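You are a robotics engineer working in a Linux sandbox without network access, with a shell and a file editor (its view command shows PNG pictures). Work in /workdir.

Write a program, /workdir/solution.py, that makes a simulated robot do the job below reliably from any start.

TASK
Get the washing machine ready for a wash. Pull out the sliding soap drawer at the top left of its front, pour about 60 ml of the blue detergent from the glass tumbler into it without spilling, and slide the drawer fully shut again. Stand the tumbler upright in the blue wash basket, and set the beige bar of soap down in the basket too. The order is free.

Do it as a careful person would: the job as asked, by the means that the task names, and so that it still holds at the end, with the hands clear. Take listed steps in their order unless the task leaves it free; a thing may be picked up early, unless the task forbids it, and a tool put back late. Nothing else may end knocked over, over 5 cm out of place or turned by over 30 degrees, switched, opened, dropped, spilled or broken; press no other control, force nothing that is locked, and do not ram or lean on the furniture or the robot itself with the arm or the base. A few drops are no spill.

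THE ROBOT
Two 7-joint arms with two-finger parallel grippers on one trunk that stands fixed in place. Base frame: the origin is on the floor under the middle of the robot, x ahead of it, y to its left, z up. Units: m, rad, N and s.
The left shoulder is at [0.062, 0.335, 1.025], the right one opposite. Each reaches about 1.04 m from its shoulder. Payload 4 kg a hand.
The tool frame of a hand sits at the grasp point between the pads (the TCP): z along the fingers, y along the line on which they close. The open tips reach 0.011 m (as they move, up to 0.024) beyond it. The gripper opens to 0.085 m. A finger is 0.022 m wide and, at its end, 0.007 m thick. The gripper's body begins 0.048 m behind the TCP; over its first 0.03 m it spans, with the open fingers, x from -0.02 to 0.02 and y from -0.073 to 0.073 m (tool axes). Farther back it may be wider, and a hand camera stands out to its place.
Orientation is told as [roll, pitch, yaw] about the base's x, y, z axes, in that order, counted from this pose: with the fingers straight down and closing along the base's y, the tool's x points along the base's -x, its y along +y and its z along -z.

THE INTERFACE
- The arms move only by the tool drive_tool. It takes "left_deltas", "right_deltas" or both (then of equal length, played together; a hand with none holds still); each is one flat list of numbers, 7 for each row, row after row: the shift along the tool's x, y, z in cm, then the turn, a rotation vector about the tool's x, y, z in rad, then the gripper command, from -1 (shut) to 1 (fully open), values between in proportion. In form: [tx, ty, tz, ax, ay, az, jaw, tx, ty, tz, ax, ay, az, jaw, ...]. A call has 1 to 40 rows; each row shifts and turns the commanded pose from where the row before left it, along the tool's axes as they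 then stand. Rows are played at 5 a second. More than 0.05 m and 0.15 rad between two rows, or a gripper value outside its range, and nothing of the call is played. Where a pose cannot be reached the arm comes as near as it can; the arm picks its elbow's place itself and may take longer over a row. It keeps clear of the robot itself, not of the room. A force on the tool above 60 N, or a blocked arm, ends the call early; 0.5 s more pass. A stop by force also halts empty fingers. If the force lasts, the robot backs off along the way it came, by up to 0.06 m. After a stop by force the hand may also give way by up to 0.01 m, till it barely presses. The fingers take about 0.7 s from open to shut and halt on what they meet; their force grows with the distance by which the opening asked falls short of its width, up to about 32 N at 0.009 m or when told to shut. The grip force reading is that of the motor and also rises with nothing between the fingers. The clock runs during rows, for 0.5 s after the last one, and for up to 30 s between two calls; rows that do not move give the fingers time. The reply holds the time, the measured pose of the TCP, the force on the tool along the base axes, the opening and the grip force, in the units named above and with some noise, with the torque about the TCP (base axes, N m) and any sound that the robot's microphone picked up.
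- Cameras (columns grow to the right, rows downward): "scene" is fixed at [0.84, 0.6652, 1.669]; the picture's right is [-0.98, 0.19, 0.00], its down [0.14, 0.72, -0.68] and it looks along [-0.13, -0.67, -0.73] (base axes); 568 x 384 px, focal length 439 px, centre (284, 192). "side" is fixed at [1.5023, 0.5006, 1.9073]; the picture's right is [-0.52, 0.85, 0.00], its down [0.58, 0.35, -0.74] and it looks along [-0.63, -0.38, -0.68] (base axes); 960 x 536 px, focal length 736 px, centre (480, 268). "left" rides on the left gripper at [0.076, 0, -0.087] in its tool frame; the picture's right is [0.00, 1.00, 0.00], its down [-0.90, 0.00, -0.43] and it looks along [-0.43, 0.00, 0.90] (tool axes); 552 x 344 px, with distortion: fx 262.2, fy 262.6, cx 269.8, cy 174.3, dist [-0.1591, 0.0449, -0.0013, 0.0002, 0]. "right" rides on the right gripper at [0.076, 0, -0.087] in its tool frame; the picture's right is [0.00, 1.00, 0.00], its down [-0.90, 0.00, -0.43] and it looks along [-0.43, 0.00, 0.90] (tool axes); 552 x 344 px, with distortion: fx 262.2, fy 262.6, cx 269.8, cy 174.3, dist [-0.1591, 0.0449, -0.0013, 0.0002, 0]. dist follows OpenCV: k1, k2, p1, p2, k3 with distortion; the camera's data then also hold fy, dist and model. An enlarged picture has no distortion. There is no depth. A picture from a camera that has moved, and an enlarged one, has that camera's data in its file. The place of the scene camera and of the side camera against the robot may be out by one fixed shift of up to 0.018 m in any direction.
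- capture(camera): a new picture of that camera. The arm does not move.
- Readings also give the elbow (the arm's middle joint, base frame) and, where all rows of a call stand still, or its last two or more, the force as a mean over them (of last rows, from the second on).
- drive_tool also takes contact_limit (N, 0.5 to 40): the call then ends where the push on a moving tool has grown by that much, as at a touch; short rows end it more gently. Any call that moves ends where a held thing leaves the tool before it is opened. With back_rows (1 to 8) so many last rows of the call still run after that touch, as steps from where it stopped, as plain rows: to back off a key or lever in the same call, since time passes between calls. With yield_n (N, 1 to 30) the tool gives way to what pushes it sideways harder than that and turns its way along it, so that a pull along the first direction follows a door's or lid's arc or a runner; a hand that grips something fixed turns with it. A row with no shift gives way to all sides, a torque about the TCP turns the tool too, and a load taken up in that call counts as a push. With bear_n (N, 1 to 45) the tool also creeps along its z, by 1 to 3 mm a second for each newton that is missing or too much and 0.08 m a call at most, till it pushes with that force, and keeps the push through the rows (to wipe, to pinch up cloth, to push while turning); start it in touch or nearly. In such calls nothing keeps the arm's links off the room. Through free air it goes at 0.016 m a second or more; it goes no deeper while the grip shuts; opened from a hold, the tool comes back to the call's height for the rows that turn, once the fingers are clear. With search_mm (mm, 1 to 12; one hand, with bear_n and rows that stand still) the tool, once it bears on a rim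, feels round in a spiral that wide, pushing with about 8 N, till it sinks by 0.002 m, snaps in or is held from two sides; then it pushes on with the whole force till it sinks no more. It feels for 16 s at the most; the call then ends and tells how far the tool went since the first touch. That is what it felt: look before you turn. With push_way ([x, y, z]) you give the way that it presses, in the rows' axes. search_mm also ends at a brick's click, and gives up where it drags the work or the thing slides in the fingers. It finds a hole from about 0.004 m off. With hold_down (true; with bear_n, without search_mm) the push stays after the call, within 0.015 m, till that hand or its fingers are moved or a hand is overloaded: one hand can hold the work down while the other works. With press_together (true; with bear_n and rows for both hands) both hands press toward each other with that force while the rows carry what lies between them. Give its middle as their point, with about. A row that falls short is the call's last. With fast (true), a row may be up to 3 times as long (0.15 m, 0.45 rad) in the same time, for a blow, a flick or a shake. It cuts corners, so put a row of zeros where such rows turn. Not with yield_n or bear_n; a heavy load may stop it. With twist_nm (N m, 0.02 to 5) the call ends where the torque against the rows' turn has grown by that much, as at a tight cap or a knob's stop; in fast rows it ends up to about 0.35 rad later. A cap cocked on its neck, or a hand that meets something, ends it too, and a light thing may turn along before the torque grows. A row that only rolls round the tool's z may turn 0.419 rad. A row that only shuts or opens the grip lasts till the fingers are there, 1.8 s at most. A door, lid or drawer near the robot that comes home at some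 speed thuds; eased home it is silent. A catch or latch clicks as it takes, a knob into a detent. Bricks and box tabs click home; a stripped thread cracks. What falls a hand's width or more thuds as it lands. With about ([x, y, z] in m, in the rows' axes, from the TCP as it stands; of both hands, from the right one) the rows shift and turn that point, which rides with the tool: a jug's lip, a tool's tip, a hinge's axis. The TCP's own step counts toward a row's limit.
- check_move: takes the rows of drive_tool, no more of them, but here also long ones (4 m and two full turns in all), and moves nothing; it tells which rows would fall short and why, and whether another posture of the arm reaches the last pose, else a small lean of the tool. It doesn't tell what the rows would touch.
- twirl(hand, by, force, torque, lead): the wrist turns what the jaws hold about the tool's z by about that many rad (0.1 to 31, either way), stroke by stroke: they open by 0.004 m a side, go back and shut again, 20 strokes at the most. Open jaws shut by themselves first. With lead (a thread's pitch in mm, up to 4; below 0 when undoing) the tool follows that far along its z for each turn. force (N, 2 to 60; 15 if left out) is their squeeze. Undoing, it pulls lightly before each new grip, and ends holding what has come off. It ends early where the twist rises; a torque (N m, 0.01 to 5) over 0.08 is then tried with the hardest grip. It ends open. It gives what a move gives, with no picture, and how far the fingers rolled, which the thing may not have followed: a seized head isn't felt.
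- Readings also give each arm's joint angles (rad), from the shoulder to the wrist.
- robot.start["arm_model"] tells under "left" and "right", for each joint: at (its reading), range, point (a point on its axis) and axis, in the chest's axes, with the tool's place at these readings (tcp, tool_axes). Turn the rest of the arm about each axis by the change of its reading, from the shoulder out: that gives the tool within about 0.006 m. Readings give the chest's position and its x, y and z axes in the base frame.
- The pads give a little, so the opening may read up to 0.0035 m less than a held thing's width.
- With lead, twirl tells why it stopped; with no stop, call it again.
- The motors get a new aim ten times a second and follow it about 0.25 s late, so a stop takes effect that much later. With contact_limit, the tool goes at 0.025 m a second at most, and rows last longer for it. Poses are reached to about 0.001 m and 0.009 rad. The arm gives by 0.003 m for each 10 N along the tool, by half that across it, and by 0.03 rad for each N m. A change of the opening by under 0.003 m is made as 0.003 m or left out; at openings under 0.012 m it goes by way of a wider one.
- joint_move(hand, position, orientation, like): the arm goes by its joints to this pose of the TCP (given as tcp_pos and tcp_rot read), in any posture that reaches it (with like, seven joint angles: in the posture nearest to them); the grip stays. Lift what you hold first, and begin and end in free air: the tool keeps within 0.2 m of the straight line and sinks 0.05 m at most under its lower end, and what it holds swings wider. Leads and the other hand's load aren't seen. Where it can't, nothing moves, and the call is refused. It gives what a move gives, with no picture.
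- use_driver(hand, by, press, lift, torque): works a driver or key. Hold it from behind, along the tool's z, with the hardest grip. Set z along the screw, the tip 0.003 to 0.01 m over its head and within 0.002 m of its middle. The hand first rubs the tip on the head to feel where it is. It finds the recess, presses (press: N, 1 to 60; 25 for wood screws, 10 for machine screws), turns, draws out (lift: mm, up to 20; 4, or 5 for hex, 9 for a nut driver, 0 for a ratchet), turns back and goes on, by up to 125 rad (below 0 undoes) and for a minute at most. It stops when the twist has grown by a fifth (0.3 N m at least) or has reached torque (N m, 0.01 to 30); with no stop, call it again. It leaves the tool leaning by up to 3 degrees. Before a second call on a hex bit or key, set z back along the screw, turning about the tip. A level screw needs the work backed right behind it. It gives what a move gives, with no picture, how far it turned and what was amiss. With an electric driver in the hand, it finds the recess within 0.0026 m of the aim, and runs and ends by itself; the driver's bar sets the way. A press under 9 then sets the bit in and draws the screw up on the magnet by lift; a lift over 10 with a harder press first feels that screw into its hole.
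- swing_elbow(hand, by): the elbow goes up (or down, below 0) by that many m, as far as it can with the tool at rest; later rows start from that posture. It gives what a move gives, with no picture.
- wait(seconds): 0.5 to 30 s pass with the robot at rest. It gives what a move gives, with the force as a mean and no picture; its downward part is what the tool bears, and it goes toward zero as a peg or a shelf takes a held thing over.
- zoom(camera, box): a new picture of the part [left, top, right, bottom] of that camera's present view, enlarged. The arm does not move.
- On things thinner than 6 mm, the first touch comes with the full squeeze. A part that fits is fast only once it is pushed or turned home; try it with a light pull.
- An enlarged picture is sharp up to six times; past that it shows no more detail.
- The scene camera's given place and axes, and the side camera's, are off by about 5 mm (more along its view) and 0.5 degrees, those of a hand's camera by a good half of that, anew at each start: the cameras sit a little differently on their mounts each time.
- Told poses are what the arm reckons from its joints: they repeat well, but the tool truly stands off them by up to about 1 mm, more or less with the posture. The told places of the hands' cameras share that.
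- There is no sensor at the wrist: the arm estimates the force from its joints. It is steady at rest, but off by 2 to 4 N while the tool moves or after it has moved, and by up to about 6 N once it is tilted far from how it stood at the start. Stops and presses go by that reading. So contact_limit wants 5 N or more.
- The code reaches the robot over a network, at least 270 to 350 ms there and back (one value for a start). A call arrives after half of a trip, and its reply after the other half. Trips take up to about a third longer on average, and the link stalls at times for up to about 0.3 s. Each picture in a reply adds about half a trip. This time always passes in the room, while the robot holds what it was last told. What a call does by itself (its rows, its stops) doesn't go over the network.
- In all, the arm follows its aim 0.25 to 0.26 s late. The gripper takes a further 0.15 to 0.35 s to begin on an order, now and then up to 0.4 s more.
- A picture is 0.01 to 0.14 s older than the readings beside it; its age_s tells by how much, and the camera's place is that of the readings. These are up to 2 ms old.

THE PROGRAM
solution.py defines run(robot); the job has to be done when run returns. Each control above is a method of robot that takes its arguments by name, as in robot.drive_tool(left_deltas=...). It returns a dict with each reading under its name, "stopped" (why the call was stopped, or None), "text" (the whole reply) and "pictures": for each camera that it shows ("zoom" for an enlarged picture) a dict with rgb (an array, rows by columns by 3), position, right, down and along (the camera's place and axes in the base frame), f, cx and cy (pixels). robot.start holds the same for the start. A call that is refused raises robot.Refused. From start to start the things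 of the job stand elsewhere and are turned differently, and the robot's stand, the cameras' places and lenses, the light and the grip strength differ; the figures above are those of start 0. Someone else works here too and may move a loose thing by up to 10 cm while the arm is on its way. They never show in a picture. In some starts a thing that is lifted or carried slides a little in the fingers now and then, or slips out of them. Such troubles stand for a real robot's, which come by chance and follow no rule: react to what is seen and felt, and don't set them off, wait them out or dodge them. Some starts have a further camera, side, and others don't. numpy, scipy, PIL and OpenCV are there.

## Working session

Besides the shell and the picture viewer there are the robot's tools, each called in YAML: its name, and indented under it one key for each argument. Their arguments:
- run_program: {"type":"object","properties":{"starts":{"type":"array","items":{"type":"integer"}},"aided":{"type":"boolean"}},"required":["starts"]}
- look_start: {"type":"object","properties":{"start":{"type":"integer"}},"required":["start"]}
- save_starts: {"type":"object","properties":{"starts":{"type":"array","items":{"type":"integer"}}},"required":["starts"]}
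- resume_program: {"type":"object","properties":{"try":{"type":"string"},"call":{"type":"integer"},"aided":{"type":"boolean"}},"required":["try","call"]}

Start 0 reads:
t: 0.0
left_tcp_pos: [0.3369, 0.1676, 1.1741]
left_tcp_rot: [0.0, 0.0, 0.0]
left_contact_force: [0.0, 0.0, 0.0]
left_ft_torque: [0.0, 0.0, 0.0]
left_finger_gap: 0.0853
left_gripper_force: 0.0
left_joint angles: [0.339, 0.028, -0.195, 1.422, 0.005, 1.693, 2.609]
left_elbow: [0.072, 0.3321, 1.4451]
right_tcp_pos: [0.4158, -0.1967, 1.1592]
right_tcp_rot: [0.0, 0.0, 0.0]
right_contact_force: [0.0, 0.0, 0.0]
right_ft_torque: [0.0, 0.0, 0.0]
right_finger_gap: 0.0853
right_gripper_force: 0.0
right_joint angles: [-0.194, 0.222, -0.726, 1.302, 0.148, 1.672, 2.635]
right_elbow: [0.1461, -0.354, 1.4362]
chest position: [0.0001, -0.0001, 1.0247]
chest axes: [[1.0, 0.0, 0.0], [0.0, 1.0, 0.0], [0.0, 0.0, 1.0]]
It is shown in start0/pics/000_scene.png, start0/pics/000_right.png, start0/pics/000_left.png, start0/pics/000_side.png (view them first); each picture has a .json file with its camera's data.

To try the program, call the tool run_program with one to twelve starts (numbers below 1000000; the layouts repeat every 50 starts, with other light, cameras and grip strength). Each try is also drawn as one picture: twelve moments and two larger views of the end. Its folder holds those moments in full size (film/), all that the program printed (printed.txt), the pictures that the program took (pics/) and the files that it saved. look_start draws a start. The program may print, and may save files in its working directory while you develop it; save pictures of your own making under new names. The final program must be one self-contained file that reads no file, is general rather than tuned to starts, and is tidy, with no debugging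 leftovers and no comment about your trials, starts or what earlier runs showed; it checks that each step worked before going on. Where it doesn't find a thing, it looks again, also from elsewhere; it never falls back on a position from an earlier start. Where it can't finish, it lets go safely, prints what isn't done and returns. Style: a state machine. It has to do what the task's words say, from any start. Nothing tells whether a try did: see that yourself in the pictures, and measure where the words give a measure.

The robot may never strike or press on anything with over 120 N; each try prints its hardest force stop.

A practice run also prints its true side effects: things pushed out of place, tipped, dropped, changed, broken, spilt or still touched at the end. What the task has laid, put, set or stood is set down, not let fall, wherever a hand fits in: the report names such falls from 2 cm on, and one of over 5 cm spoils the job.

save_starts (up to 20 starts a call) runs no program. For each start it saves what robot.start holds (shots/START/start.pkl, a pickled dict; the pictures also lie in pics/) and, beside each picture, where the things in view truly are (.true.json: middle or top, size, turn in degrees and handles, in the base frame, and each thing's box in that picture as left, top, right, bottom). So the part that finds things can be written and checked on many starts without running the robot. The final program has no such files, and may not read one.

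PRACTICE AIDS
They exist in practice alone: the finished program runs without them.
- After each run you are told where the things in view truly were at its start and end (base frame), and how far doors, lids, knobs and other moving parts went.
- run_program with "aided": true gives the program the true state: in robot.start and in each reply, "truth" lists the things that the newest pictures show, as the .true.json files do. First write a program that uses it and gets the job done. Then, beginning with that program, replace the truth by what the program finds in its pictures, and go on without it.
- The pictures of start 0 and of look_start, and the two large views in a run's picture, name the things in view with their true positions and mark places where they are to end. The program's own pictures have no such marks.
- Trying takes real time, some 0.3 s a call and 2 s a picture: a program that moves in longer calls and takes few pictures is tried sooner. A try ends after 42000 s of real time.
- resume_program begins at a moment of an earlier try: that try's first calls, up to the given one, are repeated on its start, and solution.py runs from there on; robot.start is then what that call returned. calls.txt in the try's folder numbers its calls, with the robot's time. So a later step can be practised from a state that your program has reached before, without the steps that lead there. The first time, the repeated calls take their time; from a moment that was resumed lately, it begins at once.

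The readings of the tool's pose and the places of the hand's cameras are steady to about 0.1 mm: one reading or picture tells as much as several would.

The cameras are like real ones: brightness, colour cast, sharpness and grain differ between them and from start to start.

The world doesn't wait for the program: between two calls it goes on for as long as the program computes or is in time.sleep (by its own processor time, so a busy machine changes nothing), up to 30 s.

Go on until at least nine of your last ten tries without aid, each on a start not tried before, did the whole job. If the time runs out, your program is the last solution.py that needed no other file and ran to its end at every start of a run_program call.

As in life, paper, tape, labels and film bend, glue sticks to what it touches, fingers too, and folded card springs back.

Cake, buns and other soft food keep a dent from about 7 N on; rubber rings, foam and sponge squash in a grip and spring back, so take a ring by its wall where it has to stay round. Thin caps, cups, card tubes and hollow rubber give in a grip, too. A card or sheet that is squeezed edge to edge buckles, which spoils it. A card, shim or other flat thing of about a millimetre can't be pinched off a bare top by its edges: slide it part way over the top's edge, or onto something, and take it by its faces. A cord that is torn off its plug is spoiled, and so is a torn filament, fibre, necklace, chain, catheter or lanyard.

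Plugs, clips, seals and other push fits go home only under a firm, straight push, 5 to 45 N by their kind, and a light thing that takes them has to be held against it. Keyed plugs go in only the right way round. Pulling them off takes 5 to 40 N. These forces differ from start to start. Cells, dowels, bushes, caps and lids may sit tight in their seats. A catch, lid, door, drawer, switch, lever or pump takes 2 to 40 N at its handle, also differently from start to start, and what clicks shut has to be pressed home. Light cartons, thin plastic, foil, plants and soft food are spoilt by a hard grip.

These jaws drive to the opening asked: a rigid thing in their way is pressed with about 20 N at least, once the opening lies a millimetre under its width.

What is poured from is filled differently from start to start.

```bash
cd /workdir; ls -laR . | head -50; cat start0/pics/*.json; nproc; python3 -c "import cv2, numpy, scipy; print(cv2.__version__, numpy.__version__, scipy.__version__)"
```

```text
.:
total 16
drwxr-xr-x  4 agent agent 4096 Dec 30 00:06 .
drwxr-xr-x 22 root  root  4096 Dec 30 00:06 ..
drwxr-xr-x  2 agent agent 4096 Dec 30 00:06 pics
drwxr-xr-x  3 agent agent 4096 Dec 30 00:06 start0

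./pics:
total 8
drwxr-xr-x 2 agent agent 4096 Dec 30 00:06 .
drwxr-xr-x 4 agent agent 4096 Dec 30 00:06 ..

./start0:
total 12
drwxr-xr-x 3 agent agent 4096 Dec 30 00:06 .
drwxr-xr-x 4 agent agent 4096 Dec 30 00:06 ..
drwxr-xr-x 2 agent agent 4096 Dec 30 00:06 pics

./start0/pics:
total 1700
drwxr-xr-x 2 agent agent   4096 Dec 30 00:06 .
drwxr-xr-x 3 agent agent   4096 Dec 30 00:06 ..
-rw-r--r-- 1 agent agent    270 Jan  1  1970 000_left.json
-rw-r--r-- 1 agent agent 286190 Jan  1  1970 000_left.png
-rw-r--r-- 1 agent agent    277 Jan  1  1970 000_right.json
-rw-r--r-- 1 agent agent 309634 Jan  1  1970 000_right.png
-rw-r--r-- 1 agent agent    194 Jan  1  1970 000_scene.json
-rw-r--r-- 1 agent agent 348184 Jan  1  1970 000_scene.png
-rw-r--r-- 1 agent agent    196 Jan  1  1970 000_side.json
-rw-r--r-- 1 agent agent 764187 Jan  1  1970 000_side.png
{"position": [0.2591, 0.1684, 1.2601], "right": [0.0027, 1.0, 0.0013], "down": [0.9025, -0.003, 0.4307], "along": [0.4307, 0.0, -0.9025], "f": 262.2, "cx": 269.8, "cy": 174.3, "fy": 262.6, "dist": [-0.1591, 0.0449, -0.0013, 0.0002, 0], "model": "radial", "age_s": 0.019}{"position": [0.3398, -0.1974, 1.2465], "right": [0.0029, 1.0, -0.0003], "down": [0.9026, -0.0026, 0.4305], "along": [0.4305, -0.0015, -0.9026], "f": 262.2, "cx": 269.8, "cy": 174.3, "fy": 262.6, "dist": [-0.1591, 0.0449, -0.0013, 0.0002, 0], "model": "radial", "age_s": 0.046}{"position": [0.84, 0.6652, 1.669], "right": [-0.9825, 0.1862, 0.0], "down": [0.1367, 0.7214, -0.6789], "along": [-0.1264, -0.667, -0.7342], "f": 438.8, "cx": 284.0, "cy": 192.0, "age_s": 0.094}{"position": [1.5023, 0.5006, 1.9073], "right": [-0.519, 0.8548, 0.0], "down": [0.5788, 0.3514, -0.7359], "along": [-0.629, -0.3819, -0.6771], "f": 736.3, "cx": 480.0, "cy": 268.0, "age_s": 0.076}2
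4.12.0 2.3.5 1.16.1
```

View /workdir/start0/pics/000_scene.png

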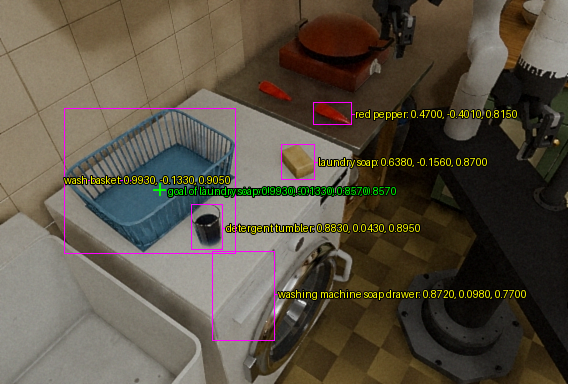

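View /workdir/start0/pics/000_side.png

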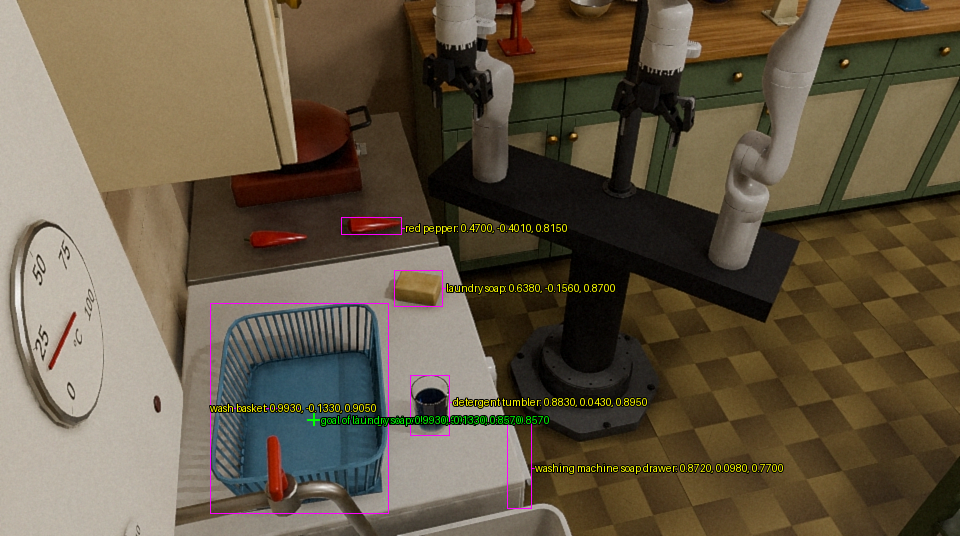

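View /workdir/start0/pics/000_left.png

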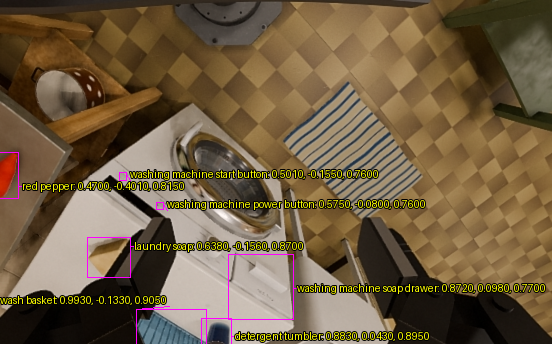

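View /workdir/start0/pics/000_right.png

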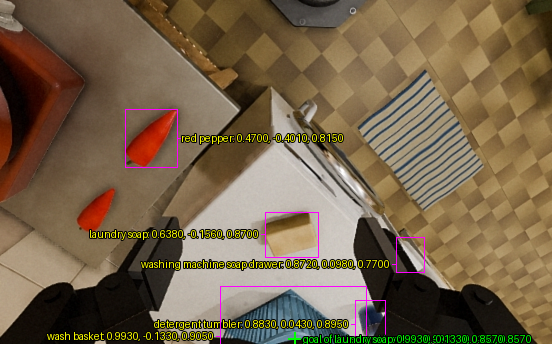

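save_starts:
  starts: [0,1,2,3,4,5,6,7,8,9,10,11,12,13,14,15,16,17,18,19]

```text
shots/0: start.pkl, pics/000_scene.true.json, pics/000_right.true.json, pics/000_left.true.json, pics/000_side.true.json
shots/1: start.pkl, pics/000_scene.true.json, pics/000_right.true.json, pics/000_left.true.json, pics/000_side.true.json
shots/2: start.pkl, pics/000_scene.true.json, pics/000_right.true.json, pics/000_left.true.json, pics/000_side.true.json
shots/3: start.pkl, pics/000_scene.true.json, pics/000_right.true.json, pics/000_left.true.json, pics/000_side.true.json
shots/4: start.pkl, pics/000_scene.true.json, pics/000_right.true.json, pics/000_left.true.json, pics/000_side.true.json
shots/5: start.pkl, pics/000_scene.true.json, pics/000_right.true.json, pics/000_left.true.json, pics/000_side.true.json
shots/6: start.pkl, pics/000_scene.true.json, pics/000_right.true.json, pics/000_left.true.json, pics/000_side.true.json
shots/7: start.pkl, pics/000_scene.true.json, pics/000_right.true.json, pics/000_left.true.json, pics/000_side.true.json
shots/8: start.pkl, pics/000_scene.true.json, pics/000_right.true.json, pics/000_left.true.json, pics/000_side.true.json
shots/9: start.pkl, pics/000_scene.true.json, pics/000_right.true.json, pics/000_left.true.json, pics/000_side.true.json
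shots/10: start.pkl, pics/000_scene.true.json, pics/000_right.true.json, pics/000_left.true.json, pics/000_side.true.json
shots/11: start.pkl, pics/000_scene.true.json, pics/000_right.true.json, pics/000_left.true.json, pics/000_side.true.json
shots/12: start.pkl, pics/000_scene.true.json, pics/000_right.true.json, pics/000_left.true.json, pics/000_side.true.json
shots/13: start.pkl, pics/000_scene.true.json, pics/000_right.true.json, pics/000_left.true.json, pics/000_side.true.json
shots/14: start.pkl, pics/000_scene.true.json, pics/000_right.true.json, pics/000_left.true.json, pics/000_side.true.json
shots/15: start.pkl, pics/000_scene.true.json, pics/000_right.true.json, pics/000_left.true.json, pics/000_side.true.json
shots/16: start.pkl, pics/000_scene.true.json, pics/000_right.true.json, pics/000_left.true.json, pics/000_side.true.json
shots/17: start.pkl, pics/000_scene.true.json, pics/000_right.true.json, pics/000_left.true.json, pics/000_side.true.json
shots/18: start.pkl, pics/000_scene.true.json, pics/000_right.true.json, pics/000_left.true.json, pics/000_side.true.json
shots/19: start.pkl, pics/000_scene.true.json, pics/000_right.true.json, pics/000_left.true.json, pics/000_side.true.json
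```

```bash
cd /workdir; ls shots/0 shots/0/pics; cat shots/0/pics/000_scene.true.json; echo; cat shots/0/pics/000_left.true.json; python3 -c "
import pickle
s=pickle.load(open('shots/0/start.pkl','rb'))
for k,v in s.items():
    if k=='pictures':
        for c,p in v.items(): print(c,{a:(b if a!='rgb' else b.shape) for a,b in p.items()})
    else: print(k,repr(v))
"
```

```text
shots/0:
pics
start.pkl

shots/0/pics:
000_left.json
000_left.png
000_left.true.json
000_right.json
000_right.png
000_right.true.json
000_scene.json
000_scene.png
000_scene.true.json
000_side.json
000_side.png
000_side.true.json
{"time_s": 0.0, "things": [{"name": "washing machine soap drawer", "centre": [0.872, 0.098, 0.77], "handles": [[0.8, 0.175, 0.751]], "moves": "slides", "axis": [-0.71, 0.71, 0.0], "now": 0.0, "shut_open": [0.0, 0.2], "box": [212, 251, 274, 340]}, {"name": "detergent tumbler", "centre": [0.883, 0.043, 0.895], "size": [0.064, 0.061, 0.09], "yaw": 148.0, "tilt": 0, "foot_top_z": [0.85, 0.94], "box": [191, 204, 222, 249]}, {"name": "wash basket", "centre": [0.993, -0.133, 0.905], "size": [0.34, 0.26, 0.11], "yaw": 41.0, "tilt": 0, "foot_top_z": [0.85, 0.96], "box": [64, 108, 235, 253]}, {"name": "laundry soap", "centre": [0.638, -0.156, 0.87], "size": [0.085, 0.055, 0.04], "yaw": 109.0, "tilt": 0, "foot_top_z": [0.85, 0.89], "box": [281, 144, 314, 179]}, {"name": "washing machine start button", "centre": [0.501, -0.155, 0.76], "handles": [[0.5, -0.153, 0.76]], "moves": "slides", "axis": [0.71, -0.71, 0.0], "now": -0.0, "shut_open": [0.0, 0.002]}, {"name": "red pepper", "centre": [0.47, -0.401, 0.815], "size": [0.05, 0.125, 0.036], "yaw": -135.0, "tilt": 9, "foot_top_z": [0.788, 0.841], "box": [313, 102, 351, 124]}, {"name": "washing machine power button", "centre": [0.575,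 -0.08, 0.76], "handles": [[0.574, -0.079, 0.76]], "moves": "slides", "axis": [0.71, -0.71, 0.0], "now": -0.0, "shut_open": [0.0, 0.002]}]}
{"time_s": 0.0, "things": [{"name": "washing machine soap drawer", "centre": [0.872, 0.098, 0.77], "handles": [[0.8, 0.175, 0.751]], "moves": "slides", "axis": [-0.71, 0.71, 0.0], "now": 0.0, "shut_open": [0.0, 0.2], "box": [228, 254, 293, 319]}, {"name": "detergent tumbler", "centre": [0.883, 0.043, 0.895], "size": [0.064, 0.061, 0.09], "yaw": 148.0, "tilt": 0, "foot_top_z": [0.85, 0.94], "box": [201, 318, 231, 352]}, {"name": "wash basket", "centre": [0.993, -0.133, 0.905], "size": [0.34, 0.26, 0.11], "yaw": 41.0, "tilt": 0, "foot_top_z": [0.85, 0.96], "box": [136, 309, 206, 363]}, {"name": "laundry soap", "centre": [0.638, -0.156, 0.87], "size": [0.085, 0.055, 0.04], "yaw": 109.0, "tilt": 0, "foot_top_z": [0.85, 0.89], "box": [87, 237, 130, 277]}, {"name": "washing machine start button", "centre": [0.501, -0.155, 0.76], "handles": [[0.5, -0.153, 0.76]], "moves": "slides", "axis": [0.71, -0.71, 0.0], "now": -0.0, "shut_open": [0.0, 0.002], "box": [119, 172, 126, 180]}, {"name": "red pepper", "centre": [0.47, -0.401, 0.815], "size": [0.05, 0.125, 0.036], "yaw": -135.0, "tilt": 9, "foot_top_z": [0.788, 0.841], "box": [-15, 152, 18, 198]}, {"name": "washing machine power button", "centre": [0.575, -0.08, 0.76], "handles": [[0.574, -0.079, 0.76]], "moves": "slides", "axis": [0.71, -0.71, 0.0], "now": -0.0, "shut_open": [0.0, 0.002], "box": [156, 202, 163, 209]}]}stopped None
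text 't: 0.0\nleft_tcp_pos: [0.3369, 0.1676, 1.1741]\nleft_tcp_rot: [0.0, 0.0, 0.0]\nleft_contact_force: [0.0, 0.0, 0.0]\nleft_ft_torque: [0.0, 0.0, 0.0]\nleft_finger_gap: 0.0853\nleft_gripper_force: 0.0\nleft_joint angles: [0.339, 0.028, -0.195, 1.422, 0.005, 1.693, 2.609]\nleft_elbow: [0.072, 0.3321, 1.4451]\nright_tcp_pos: [0.4158, -0.1967, 1.1592]\nright_tcp_rot: [0.0, 0.0, 0.0]\nright_contact_force: [0.0, 0.0, 0.0]\nright_ft_torque: [0.0, 0.0, 0.0]\nright_finger_gap: 0.0853\nright_gripper_force: 0.0\nright_joint angles: [-0.194, 0.222, -0.726, 1.302, 0.148, 1.672, 2.635]\nright_elbow: [0.1461, -0.354, 1.4362]\nchest position: [0.0001, -0.0001, 1.0247]\nchest axes: [[1.0, 0.0, 0.0], [0.0, 1.0, 0.0], [0.0, 0.0, 1.0]]'
t 0.0
left_tcp_pos [0.3369, 0.1676, 1.1741]
left_tcp_rot [0.0, 0.0, 0.0]
left_contact_force [0.0, 0.0, 0.0]
left_ft_torque [0.0, 0.0, 0.0]
left_finger_gap 0.0853
left_gripper_force 0.0
left_joint angles [0.339, 0.028, -0.195, 1.422, 0.005, 1.693, 2.609]
left_elbow [0.072, 0.3321, 1.4451]
right_tcp_pos [0.4158, -0.1967, 1.1592]
right_tcp_rot [0.0, 0.0, 0.0]
right_contact_force [0.0, 0.0, 0.0]
right_ft_torque [0.0, 0.0, 0.0]
right_finger_gap 0.0853
right_gripper_force 0.0
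right_joint angles [-0.194, 0.222, -0.726, 1.302, 0.148, 1.672, 2.635]
right_elbow [0.1461, -0.354, 1.4362]
chest position [0.0001, -0.0001, 1.0247]
chest axes [[1.0, 0.0, 0.0], [0.0, 1.0, 0.0], [0.0, 0.0, 1.0]]
scene {'position': array([0.84  , 0.6652, 1.669 ]), 'right': array([-0.9825,  0.1862,  0.    ]), 'down': array([ 0.1367,  0.7214, -0.6789]), 'along': array([-0.1264, -0.667 , -0.7342]), 'f': 438.8, 'cx': 284.0, 'cy': 192.0, 'age_s': 0.094, 'rgb': (384, 568, 3)}
right {'position': array([ 0.3398, -0.1974,  1.2465]), 'right': array([ 2.9e-03,  1.0e+00, -3.0e-04]), 'down': array([ 0.9026, -0.0026,  0.4305]), 'along': array([ 0.4305, -0.0015, -0.9026]), 'f': 262.2, 'cx': 269.8, 'cy': 174.3, 'fy': 262.6, 'dist': array([-0.1591,  0.0449, -0.0013,  0.0002,  0.    ]), 'model': 'radial', 'age_s': 0.046, 'rgb': (344, 552, 3)}
left {'position': array([0.2591, 0.1684, 1.2601]), 'right': array([0.0027, 1.    , 0.0013]), 'down': array([ 0.9025, -0.003 ,  0.4307]), 'along': array([ 0.4307,  0.    , -0.9025]), 'f': 262.2, 'cx': 269.8, 'cy': 174.3, 'fy': 262.6, 'dist': array([-0.1591,  0.0449, -0.0013,  0.0002,  0.    ]), 'model': 'radial', 'age_s': 0.019, 'rgb': (344, 552, 3)}
side {'position': array([1.5023, 0.5006, 1.9073]), 'right': array([-0.519 ,  0.8548,  0.    ]), 'down': array([ 0.5788,  0.3514, -0.7359]), 'along': array([-0.629 , -0.3819, -0.6771]), 'f': 736.3, 'cx': 480.0, 'cy': 268.0, 'age_s': 0.076, 'rgb': (536, 960, 3)}
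arm_model {'left': {'at': [0.33947, 0.02775, -0.1946, 1.42209, 0.00611, 1.69279, 2.60874], 'range': [[-3.05433, 3.05433], [-2.19911, 2.19911], [-3.05433, 3.05433], [0.03491, 2.53073], [-3.05433, 3.05433], [-2.04204, 2.04204], [-3.05433, 3.05433]], 'point': [[0.06, 0.33, -0.1284], [0.0618, 0.3351, 0.0], [0.0694, 0.3391, 0.2103], [0.0716, 0.3317, 0.4206], [0.2466, 0.221, 0.4459], [0.337, 0.1674, 0.4588], [0.3369, 0.1674, 0.2913]], 'axis': [[0.0, 0.0, -1.0], [0.333, 0.9429, 0.0], [0.0261, -0.0092, 0.9996], [0.509, 0.8607, -0.0054], [0.8547, -0.5047, 0.1212], [0.5084, 0.8611, 0.0007], [0.0, 0.0008, -1.0]], 'slides': [False, False, False, False, False, False, False], 'tcp': [0.3369, 0.1675, 0.1493], 'tool_axes': [[-1.0, 0.0004, 0.0], [0.0004, 1.0, 0.0008], [0.0, 0.0008, -1.0]]}, 'right': {'at': [-0.19356, 0.22218, -0.72641, 1.30167, 0.14783, 1.67203, 2.63527], 'range': [[-3.05433, 3.05433], [-2.19911, 2.19911], [-3.05433, 3.05433], [0.03491, 2.53073], [-3.05433, 3.05433], [-2.04204, 2.04204], [-3.05433, 3.05433]], 'point': [[0.06, -0.33, -0.1284], [0.059, -0.3353, 0.0], [0.1032, -0.3505, 0.2052], [0.1456, -0.3539, 0.4113], [0.3239, -0.248, 0.4332], [0.416, -0.1968, 0.4439], [0.4159, -0.1968, 0.2764]], 'axis': [[0.0, 0.0, 1.0], [0.1924, 0.9813, 0.0], [-0.2163, 0.0424, -0.9754], [-0.4919, 0.8583, 0.1464], [-0.8705, -0.4818, -0.1006], [-0.4842, 0.875, -0.0002], [0.0004, 0.0004, 1.0]], 'slides': [False, False, False, False, False, False, False], 'tcp': [0.4158, -0.1968, 0.1344], 'tool_axes': [[-1.0, 0.0008, 0.0004], [0.0008, 1.0, -0.0004], [-0.0004, -0.0004, -1.0]]}}
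```

save_starts:
  starts: [20,21,22,23,24,25,26,27,28,29,30,31,32,33,34,35,36,37,38,39]

```text
shots/20: start.pkl, pics/000_scene.true.json, pics/000_right.true.json, pics/000_left.true.json, pics/000_side.true.json
shots/21: start.pkl, pics/000_scene.true.json, pics/000_right.true.json, pics/000_left.true.json, pics/000_side.true.json
shots/22: start.pkl, pics/000_scene.true.json, pics/000_right.true.json, pics/000_left.true.json, pics/000_side.true.json
shots/23: start.pkl, pics/000_scene.true.json, pics/000_right.true.json, pics/000_left.true.json, pics/000_side.true.json
shots/24: start.pkl, pics/000_scene.true.json, pics/000_right.true.json, pics/000_left.true.json, pics/000_side.true.json
shots/25: start.pkl, pics/000_scene.true.json, pics/000_right.true.json, pics/000_left.true.json, pics/000_side.true.json
shots/26: start.pkl, pics/000_scene.true.json, pics/000_right.true.json, pics/000_left.true.json, pics/000_side.true.json
shots/27: start.pkl, pics/000_scene.true.json, pics/000_right.true.json, pics/000_left.true.json, pics/000_side.true.json
shots/28: start.pkl, pics/000_scene.true.json, pics/000_right.true.json, pics/000_left.true.json, pics/000_side.true.json
shots/29: start.pkl, pics/000_scene.true.json, pics/000_right.true.json, pics/000_left.true.json, pics/000_side.true.json
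shots/30: start.pkl, pics/000_scene.true.json, pics/000_right.true.json, pics/000_left.true.json, pics/000_side.true.json
shots/31: start.pkl, pics/000_scene.true.json, pics/000_right.true.json, pics/000_left.true.json, pics/000_side.true.json
shots/32: start.pkl, pics/000_scene.true.json, pics/000_right.true.json, pics/000_left.true.json, pics/000_side.true.json
shots/33: start.pkl, pics/000_scene.true.json, pics/000_right.true.json, pics/000_left.true.json, pics/000_side.true.json
shots/34: start.pkl, pics/000_scene.true.json, pics/000_right.true.json, pics/000_left.true.json, pics/000_side.true.json
shots/35: start.pkl, pics/000_scene.true.json, pics/000_right.true.json, pics/000_left.true.json, pics/000_side.true.json
shots/36: start.pkl, pics/000_scene.true.json, pics/000_right.true.json, pics/000_left.true.json, pics/000_side.true.json
shots/37: start.pkl, pics/000_scene.true.json, pics/000_right.true.json, pics/000_left.true.json, pics/000_side.true.json
shots/38: start.pkl, pics/000_scene.true.json, pics/000_right.true.json, pics/000_left.true.json, pics/000_side.true.json
shots/39: start.pkl, pics/000_scene.true.json, pics/000_right.true.json, pics/000_left.true.json, pics/000_side.true.json
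```

save_starts:
  starts: [40,41,42,43,44,45,46,47,48,49]

```text
shots/40: start.pkl, pics/000_scene.true.json, pics/000_right.true.json, pics/000_left.true.json, pics/000_side.true.json
shots/41: start.pkl, pics/000_scene.true.json, pics/000_right.true.json, pics/000_left.true.json, pics/000_side.true.json
shots/42: start.pkl, pics/000_scene.true.json, pics/000_right.true.json, pics/000_left.true.json, pics/000_side.true.json
shots/43: start.pkl, pics/000_scene.true.json, pics/000_right.true.json, pics/000_left.true.json, pics/000_side.true.json
shots/44: start.pkl, pics/000_scene.true.json, pics/000_right.true.json, pics/000_left.true.json, pics/000_side.true.json
shots/45: start.pkl, pics/000_scene.true.json, pics/000_right.true.json, pics/000_left.true.json, pics/000_side.true.json
shots/46: start.pkl, pics/000_scene.true.json, pics/000_right.true.json, pics/000_left.true.json, pics/000_side.true.json
shots/47: start.pkl, pics/000_scene.true.json, pics/000_right.true.json, pics/000_left.true.json, pics/000_side.true.json
shots/48: start.pkl, pics/000_scene.true.json, pics/000_right.true.json, pics/000_left.true.json, pics/000_side.true.json
shots/49: start.pkl, pics/000_scene.true.json, pics/000_right.true.json, pics/000_left.true.json, pics/000_side.true.json
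```

```bash
cd /workdir; mkdir -p dev; cat > dev/common.py <<'E'
import pickle, json, glob, numpy as np, cv2
def load(s): return pickle.load(open(f'/workdir/shots/{s}/start.pkl','rb'))
def truth(s):
    T={}
    for f in glob.glob(f'/workdir/shots/{s}/pics/*.true.json'):
        for t in json.load(open(f))['things']: T.setdefault(t['name'],t)
    return T
def sheet(ims,cols,path,labels=None,scale=1.0):
    ims=[cv2.resize(i,None,fx=scale,fy=scale,interpolation=cv2.INTER_AREA if scale<1 else cv2.INTER_CUBIC) if scale!=1 else i.copy() for i in ims]
    h=max(i.shape[0] for i in ims); w=max(i.shape[1] for i in ims)
    rows=(len(ims)+cols-1)//cols
    S=np.zeros((rows*h,cols*w,3),np.uint8)
    for k,i in enumerate(ims):
        if i.ndim==2: i=np.dstack([i]*3)
        i=np.ascontiguousarray(i)
        if labels: cv2.putText(i,str(labels[k]),(3,16),cv2.FONT_HERSHEY_SIMPLEX,0.55,(255,255,0),2)
        S[k//cols*h:k//cols*h+i.shape[0],k%cols*w:k%cols*w+i.shape[1]]=i
    cv2.imwrite(path,S[...,::-1])
E
cat > dev/survey.py <<'E'
from common import *
names=set()
for s in range(50):
    T=truth(s); S=load(s); names|=set(T)
    d=T['washing machine soap drawer']; a=np.array(d['axis']); h=np.array(d['handles'][0])
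    u=np.array([a[1],-a[0],0])  # to machine's left (seen from front)
    def rel(n):
        if n not in T: return None
        c=np.array(T[n]['centre'])-h
        return f"({-c@a:.2f},{c@u:+.2f})"
    ang=np.degrees(np.arctan2(-a[1],-a[0]))
    print(s,'h',h,f'in {ang:.0f}','tum',T['detergent tumbler']['centre'][:2],rel('detergent tumbler'),'soap',T['laundry soap']['centre'][:2],rel('laundry soap'),f"{(T['laundry soap']['yaw']-ang)%180:.0f}",'bas',T['wash basket']['centre'][:2],rel('wash basket'),f"{(T['wash basket']['yaw']-ang)%180:.0f}", 'side' in S['pictures'])
print(names)
for n in ['detergent tumbler','laundry soap','wash basket']:
    print(n,{(tuple(truth(s)[n]['size']),tuple(truth(s)[n]['foot_top_z'])) for s in range(50)})
for s in range(0,50,5):
    S=load(s); print(S['left_tcp_pos'],S['right_tcp_pos'],S['chest position'],S['pictures']['scene']['position'],S['pictures']['scene']['f'],S['pictures']['scene']['rgb'].shape,S['pictures']['left']['f'],S['pictures']['left']['rgb'].shape)
sheet([load(s)['pictures']['scene']['rgb'] for s in range(12)],3,'/workdir/dev/a.png',list(range(12)))
E
cd dev; python3 survey.py
```

```text
0 h [0.8   0.175 0.751] in -45 tum [0.883, 0.043] (0.15,-0.03) soap [0.638, -0.156] (0.12,-0.35) 154 bas [0.993, -0.133] (0.36,-0.08) 86 True
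1 h [0.542 0.14  0.751] in -0 tum [0.693, 0.14] (0.15,+0.00) soap [0.667, -0.218] (0.12,-0.36) 103 bas [0.975, 0.104] (0.43,-0.04) 79 True
2 h [0.765 0.211 0.751] in -45 tum [0.834, 0.091] (0.13,-0.04) soap [0.587, -0.11] (0.10,-0.35) 1 bas [0.829, -0.245] (0.37,-0.28) 68 True
3 h [0.8   0.176 0.751] in -45 tum [0.894, 0.071] (0.14,-0.01) soap [0.616, -0.157] (0.11,-0.37) 101 bas [0.924, -0.225] (0.37,-0.20) 76 True
4 h [0.765 0.211 0.751] in -45 tum [0.86, 0.091] (0.15,-0.02) soap [0.575, -0.115] (0.10,-0.37) 124 bas [0.985, -0.181] (0.43,-0.12) 83 True
5 h [0.492 0.19  0.751] in -0 tum [0.64, 0.175] (0.15,-0.02) soap [0.596, -0.143] (0.10,-0.33) 48 bas [0.887, 0.132] (0.40,-0.06) 171 True
6 h [0.765 0.211 0.751] in -45 tum [0.845, 0.09] (0.14,-0.03) soap [0.57, -0.073] (0.06,-0.34) 22 bas [0.832, -0.319] (0.42,-0.33) 95 True
7 h [ 0.69  -0.392  0.751] in -90 tum [0.661, -0.556] (0.16,-0.03) soap [0.337, -0.47] (0.08,-0.35) 0 bas [0.622, -0.821] (0.43,-0.07) 90 True
8 h [0.765 0.211 0.751] in -45 tum [0.849, 0.11] (0.13,-0.01) soap [0.569, -0.113] (0.09,-0.37) 171 bas [0.817, -0.245] (0.36,-0.29) 121 True
9 h [0.8   0.176 0.751] in -45 tum [0.923, 0.08] (0.16,+0.02) soap [0.602, -0.139] (0.08,-0.36) 130 bas [0.838, -0.35] (0.40,-0.35) 109 True
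10 h [0.765 0.211 0.751] in -45 tum [0.848, 0.094] (0.14,-0.02) soap [0.588, -0.131] (0.12,-0.37) 129 bas [0.874, -0.254] (0.41,-0.25) 65 True
11 h [0.765 0.211 0.751] in -45 tum [0.864, 0.122] (0.13,+0.01) soap [0.59, -0.131] (0.12,-0.37) 148 bas [0.955, -0.11] (0.36,-0.09) 84 True
12 h [0.765 0.211 0.751] in -45 tum [0.888, 0.077] (0.18,-0.01) soap [0.587, -0.106] (0.10,-0.35) 50 bas [0.802, -0.283] (0.38,-0.32) 173 True
13 h [0.765 0.211 0.751] in -45 tum [0.885, 0.078] (0.18,-0.01) soap [0.598, -0.125] (0.12,-0.36) 13 bas [0.864, -0.27] (0.41,-0.27) 93 True
14 h [ 0.69  -0.442  0.751] in -90 tum [0.687, -0.58] (0.14,-0.00) soap [0.337, -0.52] (0.08,-0.35) 0 bas [0.598, -0.832] (0.39,-0.09) 55 True
15 h [0.765 0.211 0.751] in -45 tum [0.845, 0.082] (0.15,-0.03) soap [0.584, -0.08] (0.08,-0.34) 15 bas [0.851, -0.311] (0.43,-0.31) 105 True
16 h [0.765 0.211 0.751] in -45 tum [0.897, 0.105] (0.17,+0.02) soap [0.611, -0.127] (0.13,-0.35) 123 bas [0.972, -0.105] (0.37,-0.08) 88 True
17 h [0.765 0.211 0.751] in -45 tum [0.859, 0.097] (0.15,-0.01) soap [0.558, -0.108] (0.08,-0.37) 144 bas [0.784, -0.244] (0.34,-0.31) 169 True
18 h [0.765 0.211 0.751] in -45 tum [0.858, 0.123] (0.13,+0.00) soap [0.594, -0.109] (0.11,-0.35) 90 bas [0.979, -0.07] (0.35,-0.05) 83 True
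19 h [ 0.69  -0.392  0.751] in -90 tum [0.714, -0.554] (0.16,+0.02) soap [0.335, -0.476] (0.08,-0.35) 167 bas [0.671, -0.795] (0.40,-0.02) 90 True
20 h [0.765 0.211 0.751] in -45 tum [0.862, 0.11] (0.14,-0.00) soap [0.571, -0.093] (0.08,-0.35) 0 bas [0.772, -0.281] (0.35,-0.34) 174 True
21 h [0.492 0.19  0.751] in -0 tum [0.643, 0.154] (0.15,-0.04) soap [0.611, -0.172] (0.12,-0.36) 66 bas [0.907, 0.125] (0.42,-0.07) 71 True
22 h [0.765 0.211 0.751] in -45 tum [0.877, 0.113] (0.15,+0.01) soap [0.566, -0.107] (0.08,-0.37) 123 bas [0.853, -0.272] (0.41,-0.28) 120 True
23 h [0.8   0.176 0.751] in -45 tum [0.882, 0.065] (0.14,-0.02) soap [0.629, -0.14] (0.10,-0.35) 175 bas [0.789, -0.298] (0.33,-0.34) 96 True
24 h [0.765 0.211 0.751] in -45 tum [0.891, 0.072] (0.19,-0.01) soap [0.595, -0.112] (0.11,-0.35) 37 bas [0.78, -0.278] (0.36,-0.34) 108 True
25 h [0.8   0.246 0.751] in -45 tum [0.884, 0.14] (0.13,-0.02) soap [0.606, -0.058] (0.08,-0.35) 0 bas [0.922, -0.201] (0.40,-0.23) 70 True
26 h [0.8   0.176 0.751] in -45 tum [0.911, 0.072] (0.15,+0.00) soap [0.589, -0.136] (0.07,-0.37) 28 bas [0.89, -0.281] (0.39,-0.26) 71 True
27 h [0.765 0.211 0.751] in -45 tum [0.891, 0.099] (0.17,+0.01) soap [0.584, -0.088] (0.08,-0.34) 9 bas [0.853, -0.245] (0.39,-0.26) 138 True
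28 h [0.765 0.211 0.751] in -45 tum [0.856, 0.094] (0.15,-0.02) soap [0.602, -0.129] (0.13,-0.36) 106 bas [0.953, -0.164] (0.40,-0.13) 14 True
29 h [0.765 0.211 0.751] in -45 tum [0.871, 0.098] (0.16,-0.00) soap [0.576, -0.117] (0.10,-0.37) 11 bas [0.824, -0.267] (0.38,-0.30) 83 True
30 h [0.492 0.19  0.751] in -0 tum [0.628, 0.154] (0.14,-0.04) soap [0.588, -0.167] (0.10,-0.36) 48 bas [0.886, 0.065] (0.39,-0.12) 12 True
31 h [0.392 0.69  0.751] in -0 tum [0.528, 0.687] (0.14,-0.00) soap [0.464, 0.322] (0.07,-0.37) 122 bas [0.766, 0.501] (0.37,-0.19) 96 True
32 h [0.765 0.211 0.751] in -45 tum [0.877, 0.113] (0.15,+0.01) soap [0.566, -0.076] (0.06,-0.35) 94 bas [0.844, -0.367] (0.47,-0.35) 92 True
33 h [0.492 0.19  0.751] in -0 tum [0.634, 0.215] (0.14,+0.02) soap [0.611, -0.147] (0.12,-0.34) 2 bas [0.924, 0.105] (0.43,-0.09) 86 True
34 h [0.8   0.175 0.751] in -45 tum [0.878, 0.057] (0.14,-0.03) soap [0.607, -0.106] (0.06,-0.34) 6 bas [0.846, -0.273] (0.35,-0.29) 72 True
35 h [0.765 0.211 0.751] in -45 tum [0.899, 0.112] (0.17,+0.02) soap [0.595, -0.095] (0.10,-0.34) 53 bas [0.888, -0.245] (0.41,-0.24) 170 True
36 h [0.765 0.211 0.751] in -45 tum [0.901, 0.078] (0.19,+0.00) soap [0.593, -0.11] (0.11,-0.35) 77 bas [0.898, -0.296] (0.45,-0.27) 87 True
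37 h [0.836 0.211 0.751] in -45 tum [0.958, 0.121] (0.15,+0.02) soap [0.647, -0.075] (0.07,-0.34) 154 bas [0.908, -0.244] (0.37,-0.27) 77 True
38 h [0.765 0.211 0.751] in -45 tum [0.845, 0.084] (0.15,-0.03) soap [0.571, -0.093] (0.08,-0.35) 0 bas [0.729, -0.235] (0.29,-0.34) 95 True
39 h [0.765 0.211 0.751] in -45 tum [0.856, 0.084] (0.15,-0.03) soap [0.571, -0.093] (0.08,-0.35) 0 bas [0.951, -0.145] (0.38,-0.12) 76 True
40 h [0.765 0.211 0.751] in -45 tum [0.844, 0.091] (0.14,-0.03) soap [0.57, -0.076] (0.07,-0.34) 92 bas [0.96, -0.105] (0.36,-0.09) 85 True
41 h [0.392 0.69  0.751] in -0 tum [0.534, 0.679] (0.14,-0.01) soap [0.514, 0.326] (0.12,-0.36) 36 bas [0.786, 0.682] (0.39,-0.01) 169 True
42 h [0.765 0.211 0.751] in -45 tum [0.895, 0.102] (0.17,+0.01) soap [0.608, -0.132] (0.13,-0.35) 115 bas [0.847, -0.235] (0.37,-0.26) 88 True
43 h [0.492 0.19  0.751] in -0 tum [0.641, 0.181] (0.15,-0.01) soap [0.553, -0.152] (0.06,-0.34) 92 bas [0.886, 0.149] (0.39,-0.04) 109 True
44 h [0.8   0.246 0.751] in -45 tum [0.892, 0.118] (0.16,-0.03) soap [0.591, -0.055] (0.07,-0.36) 68 bas [0.95, -0.217] (0.44,-0.22) 90 True
45 h [0.8   0.246 0.751] in -45 tum [0.895, 0.104] (0.17,-0.03) soap [0.606, -0.058] (0.08,-0.35) 0 bas [0.806, -0.254] (0.36,-0.35) 170 True
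46 h [0.8   0.176 0.751] in -45 tum [0.887, 0.045] (0.15,-0.03) soap [0.602, -0.115] (0.07,-0.35) 140 bas [0.822, -0.353] (0.39,-0.36) 170 True
47 h [0.765 0.211 0.751] in -45 tum [0.886, 0.121] (0.15,+0.02) soap [0.571, -0.107] (0.09,-0.36) 100 bas [0.868, -0.257] (0.41,-0.26) 61 True
48 h [0.765 0.211 0.751] in -45 tum [0.877, 0.113] (0.15,+0.01) soap [0.612, -0.127] (0.13,-0.35) 75 bas [1.006, -0.117] (0.40,-0.06) 118 True
49 h [0.8   0.246 0.751] in -45 tum [0.897, 0.105] (0.17,-0.03) soap [0.639, -0.069] (0.11,-0.34) 11 bas [0.803, -0.269] (0.37,-0.36) 7 True
{'washing machine power button', 'washing machine start button', 'laundry soap', 'washing machine program dial', 'detergent tumbler', 'pepper roaster dial', 'red pepper', 'wash basket', 'washing machine soap drawer'}
detergent tumbler {((0.064, 0.061, 0.09), (0.85, 0.94))}
laundry soap {((0.085, 0.055, 0.04), (0.85, 0.89))}
wash basket {((0.34, 0.26, 0.11), (0.85, 0.96))}
[0.3369, 0.1676, 1.1741] [0.4158, -0.1967, 1.1592] [0.0001, -0.0001, 1.0247] [0.84   0.6652 1.669 ] 438.8 (384, 568, 3) 262.2 (344, 552, 3)
[0.3995, 0.2274, 1.1362] [0.3685, -0.0717, 1.1365] [-0.0, 0.0002, 1.0247] [ 0.3114 -0.6969  1.6193] 526.8 (384, 568, 3) 262.2 (344, 552, 3)
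[0.328, 0.1852, 1.2044] [0.3455, -0.148, 1.2193] [-0.0001, -0.0002, 1.0247] [0.7125 0.7793 2.0201] 502.5 (384, 568, 3) 262.2 (344, 552, 3)
[0.4083, 0.2117, 1.1364] [0.4086, -0.2111, 1.1568] [0.0002, 0.0001, 1.0247] [1.1705 0.5302 1.5443] 426.3 (384, 568, 3) 262.2 (344, 552, 3)
[0.4033, 0.2209, 1.1365] [0.3351, -0.1708, 1.1816] [0.0001, -0.0, 1.0248] [1.0252 0.5277 1.5824] 382.1 (384, 568, 3) 262.2 (344, 552, 3)
[0.3876, 0.2475, 1.1694] [0.3613, -0.1058, 1.2156] [0.0001, -0.0001, 1.0248] [1.1743 0.4261 1.7122] 428.4 (384, 568, 3) 262.2 (344, 552, 3)
[0.3914, 0.242, 1.1361] [0.3631, -0.0975, 1.1939] [0.0001, -0.0, 1.0249] [ 0.6741 -0.7968  1.566 ] 527.5 (384, 568, 3) 262.2 (344, 552, 3)
[0.3974, 0.2307, 1.1359] [0.3472, -0.144, 1.2046] [0.0002, 0.0001, 1.0248] [0.7442 0.6133 1.6802] 361.4 (384, 568, 3) 262.2 (344, 552, 3)
[0.3448, 0.1513, 1.2193] [0.4354, -0.1474, 1.136] [0.0001, 0.0, 1.0251] [0.8428 0.58   1.7631] 457.5 (384, 568, 3) 262.2 (344, 552, 3)
[0.4172, 0.1929, 1.1358] [0.3565, -0.1182, 1.2109] [0.0001, -0.0001, 1.0251] [0.6104 0.7409 1.4924] 329.8 (384, 568, 3) 262.2 (344, 552, 3)
```

View /workdir/dev/a.png

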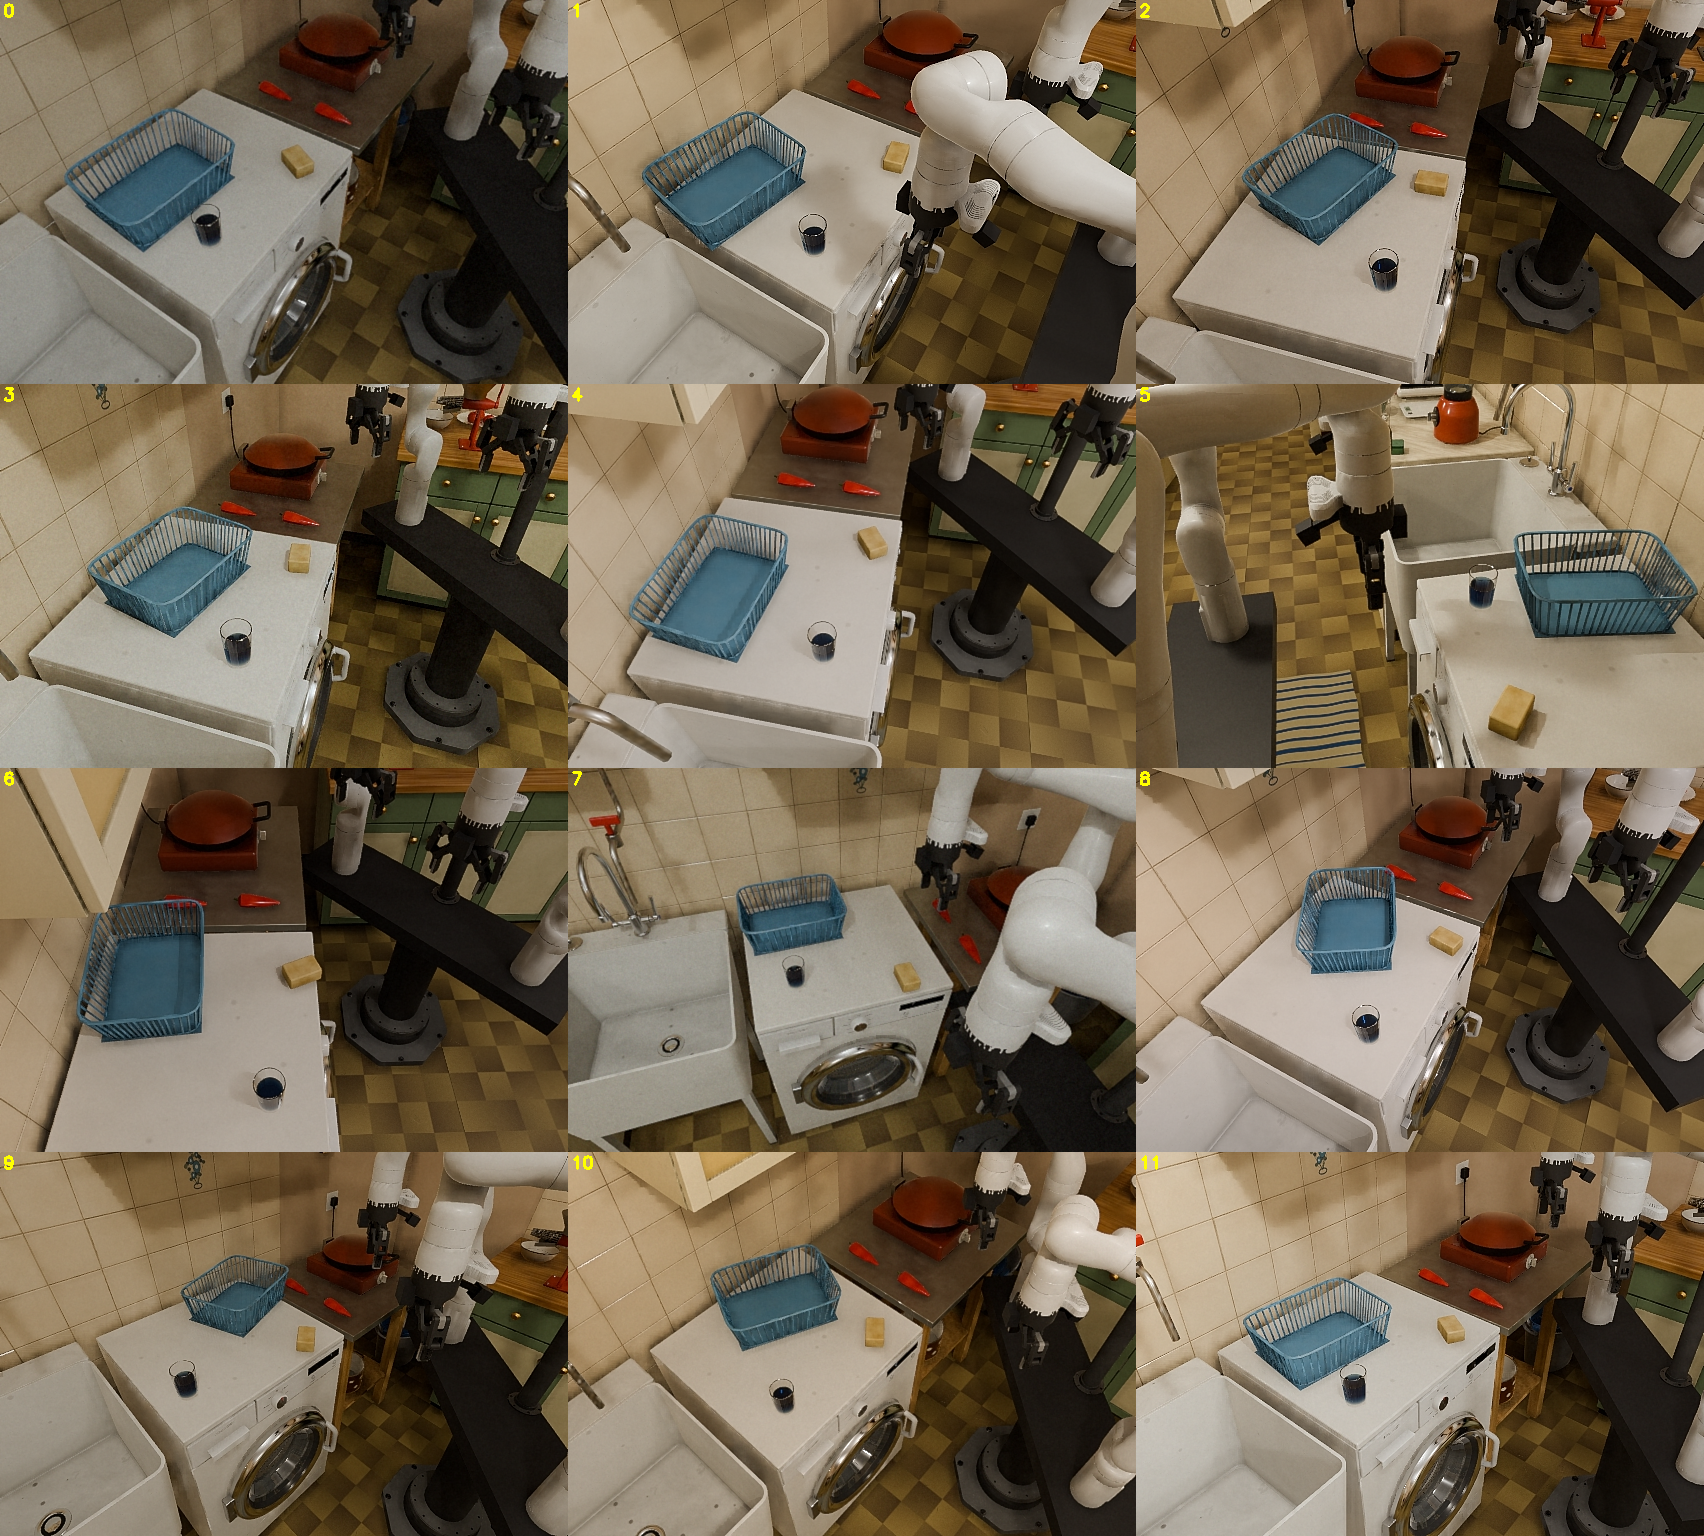

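```bash
cd /workdir/dev; python3 -c "
from common import *
L=[7,14,31,41,21,33]
sheet([load(s)['pictures']['side']['rgb'] for s in L],2,'a.png',L,0.85)
L=[14,19,31,41,21,30,33,43,37]
sheet([load(s)['pictures']['scene']['rgb'] for s in L],3,'b.png',L,0.9)
"
```

```text
(no output)
```

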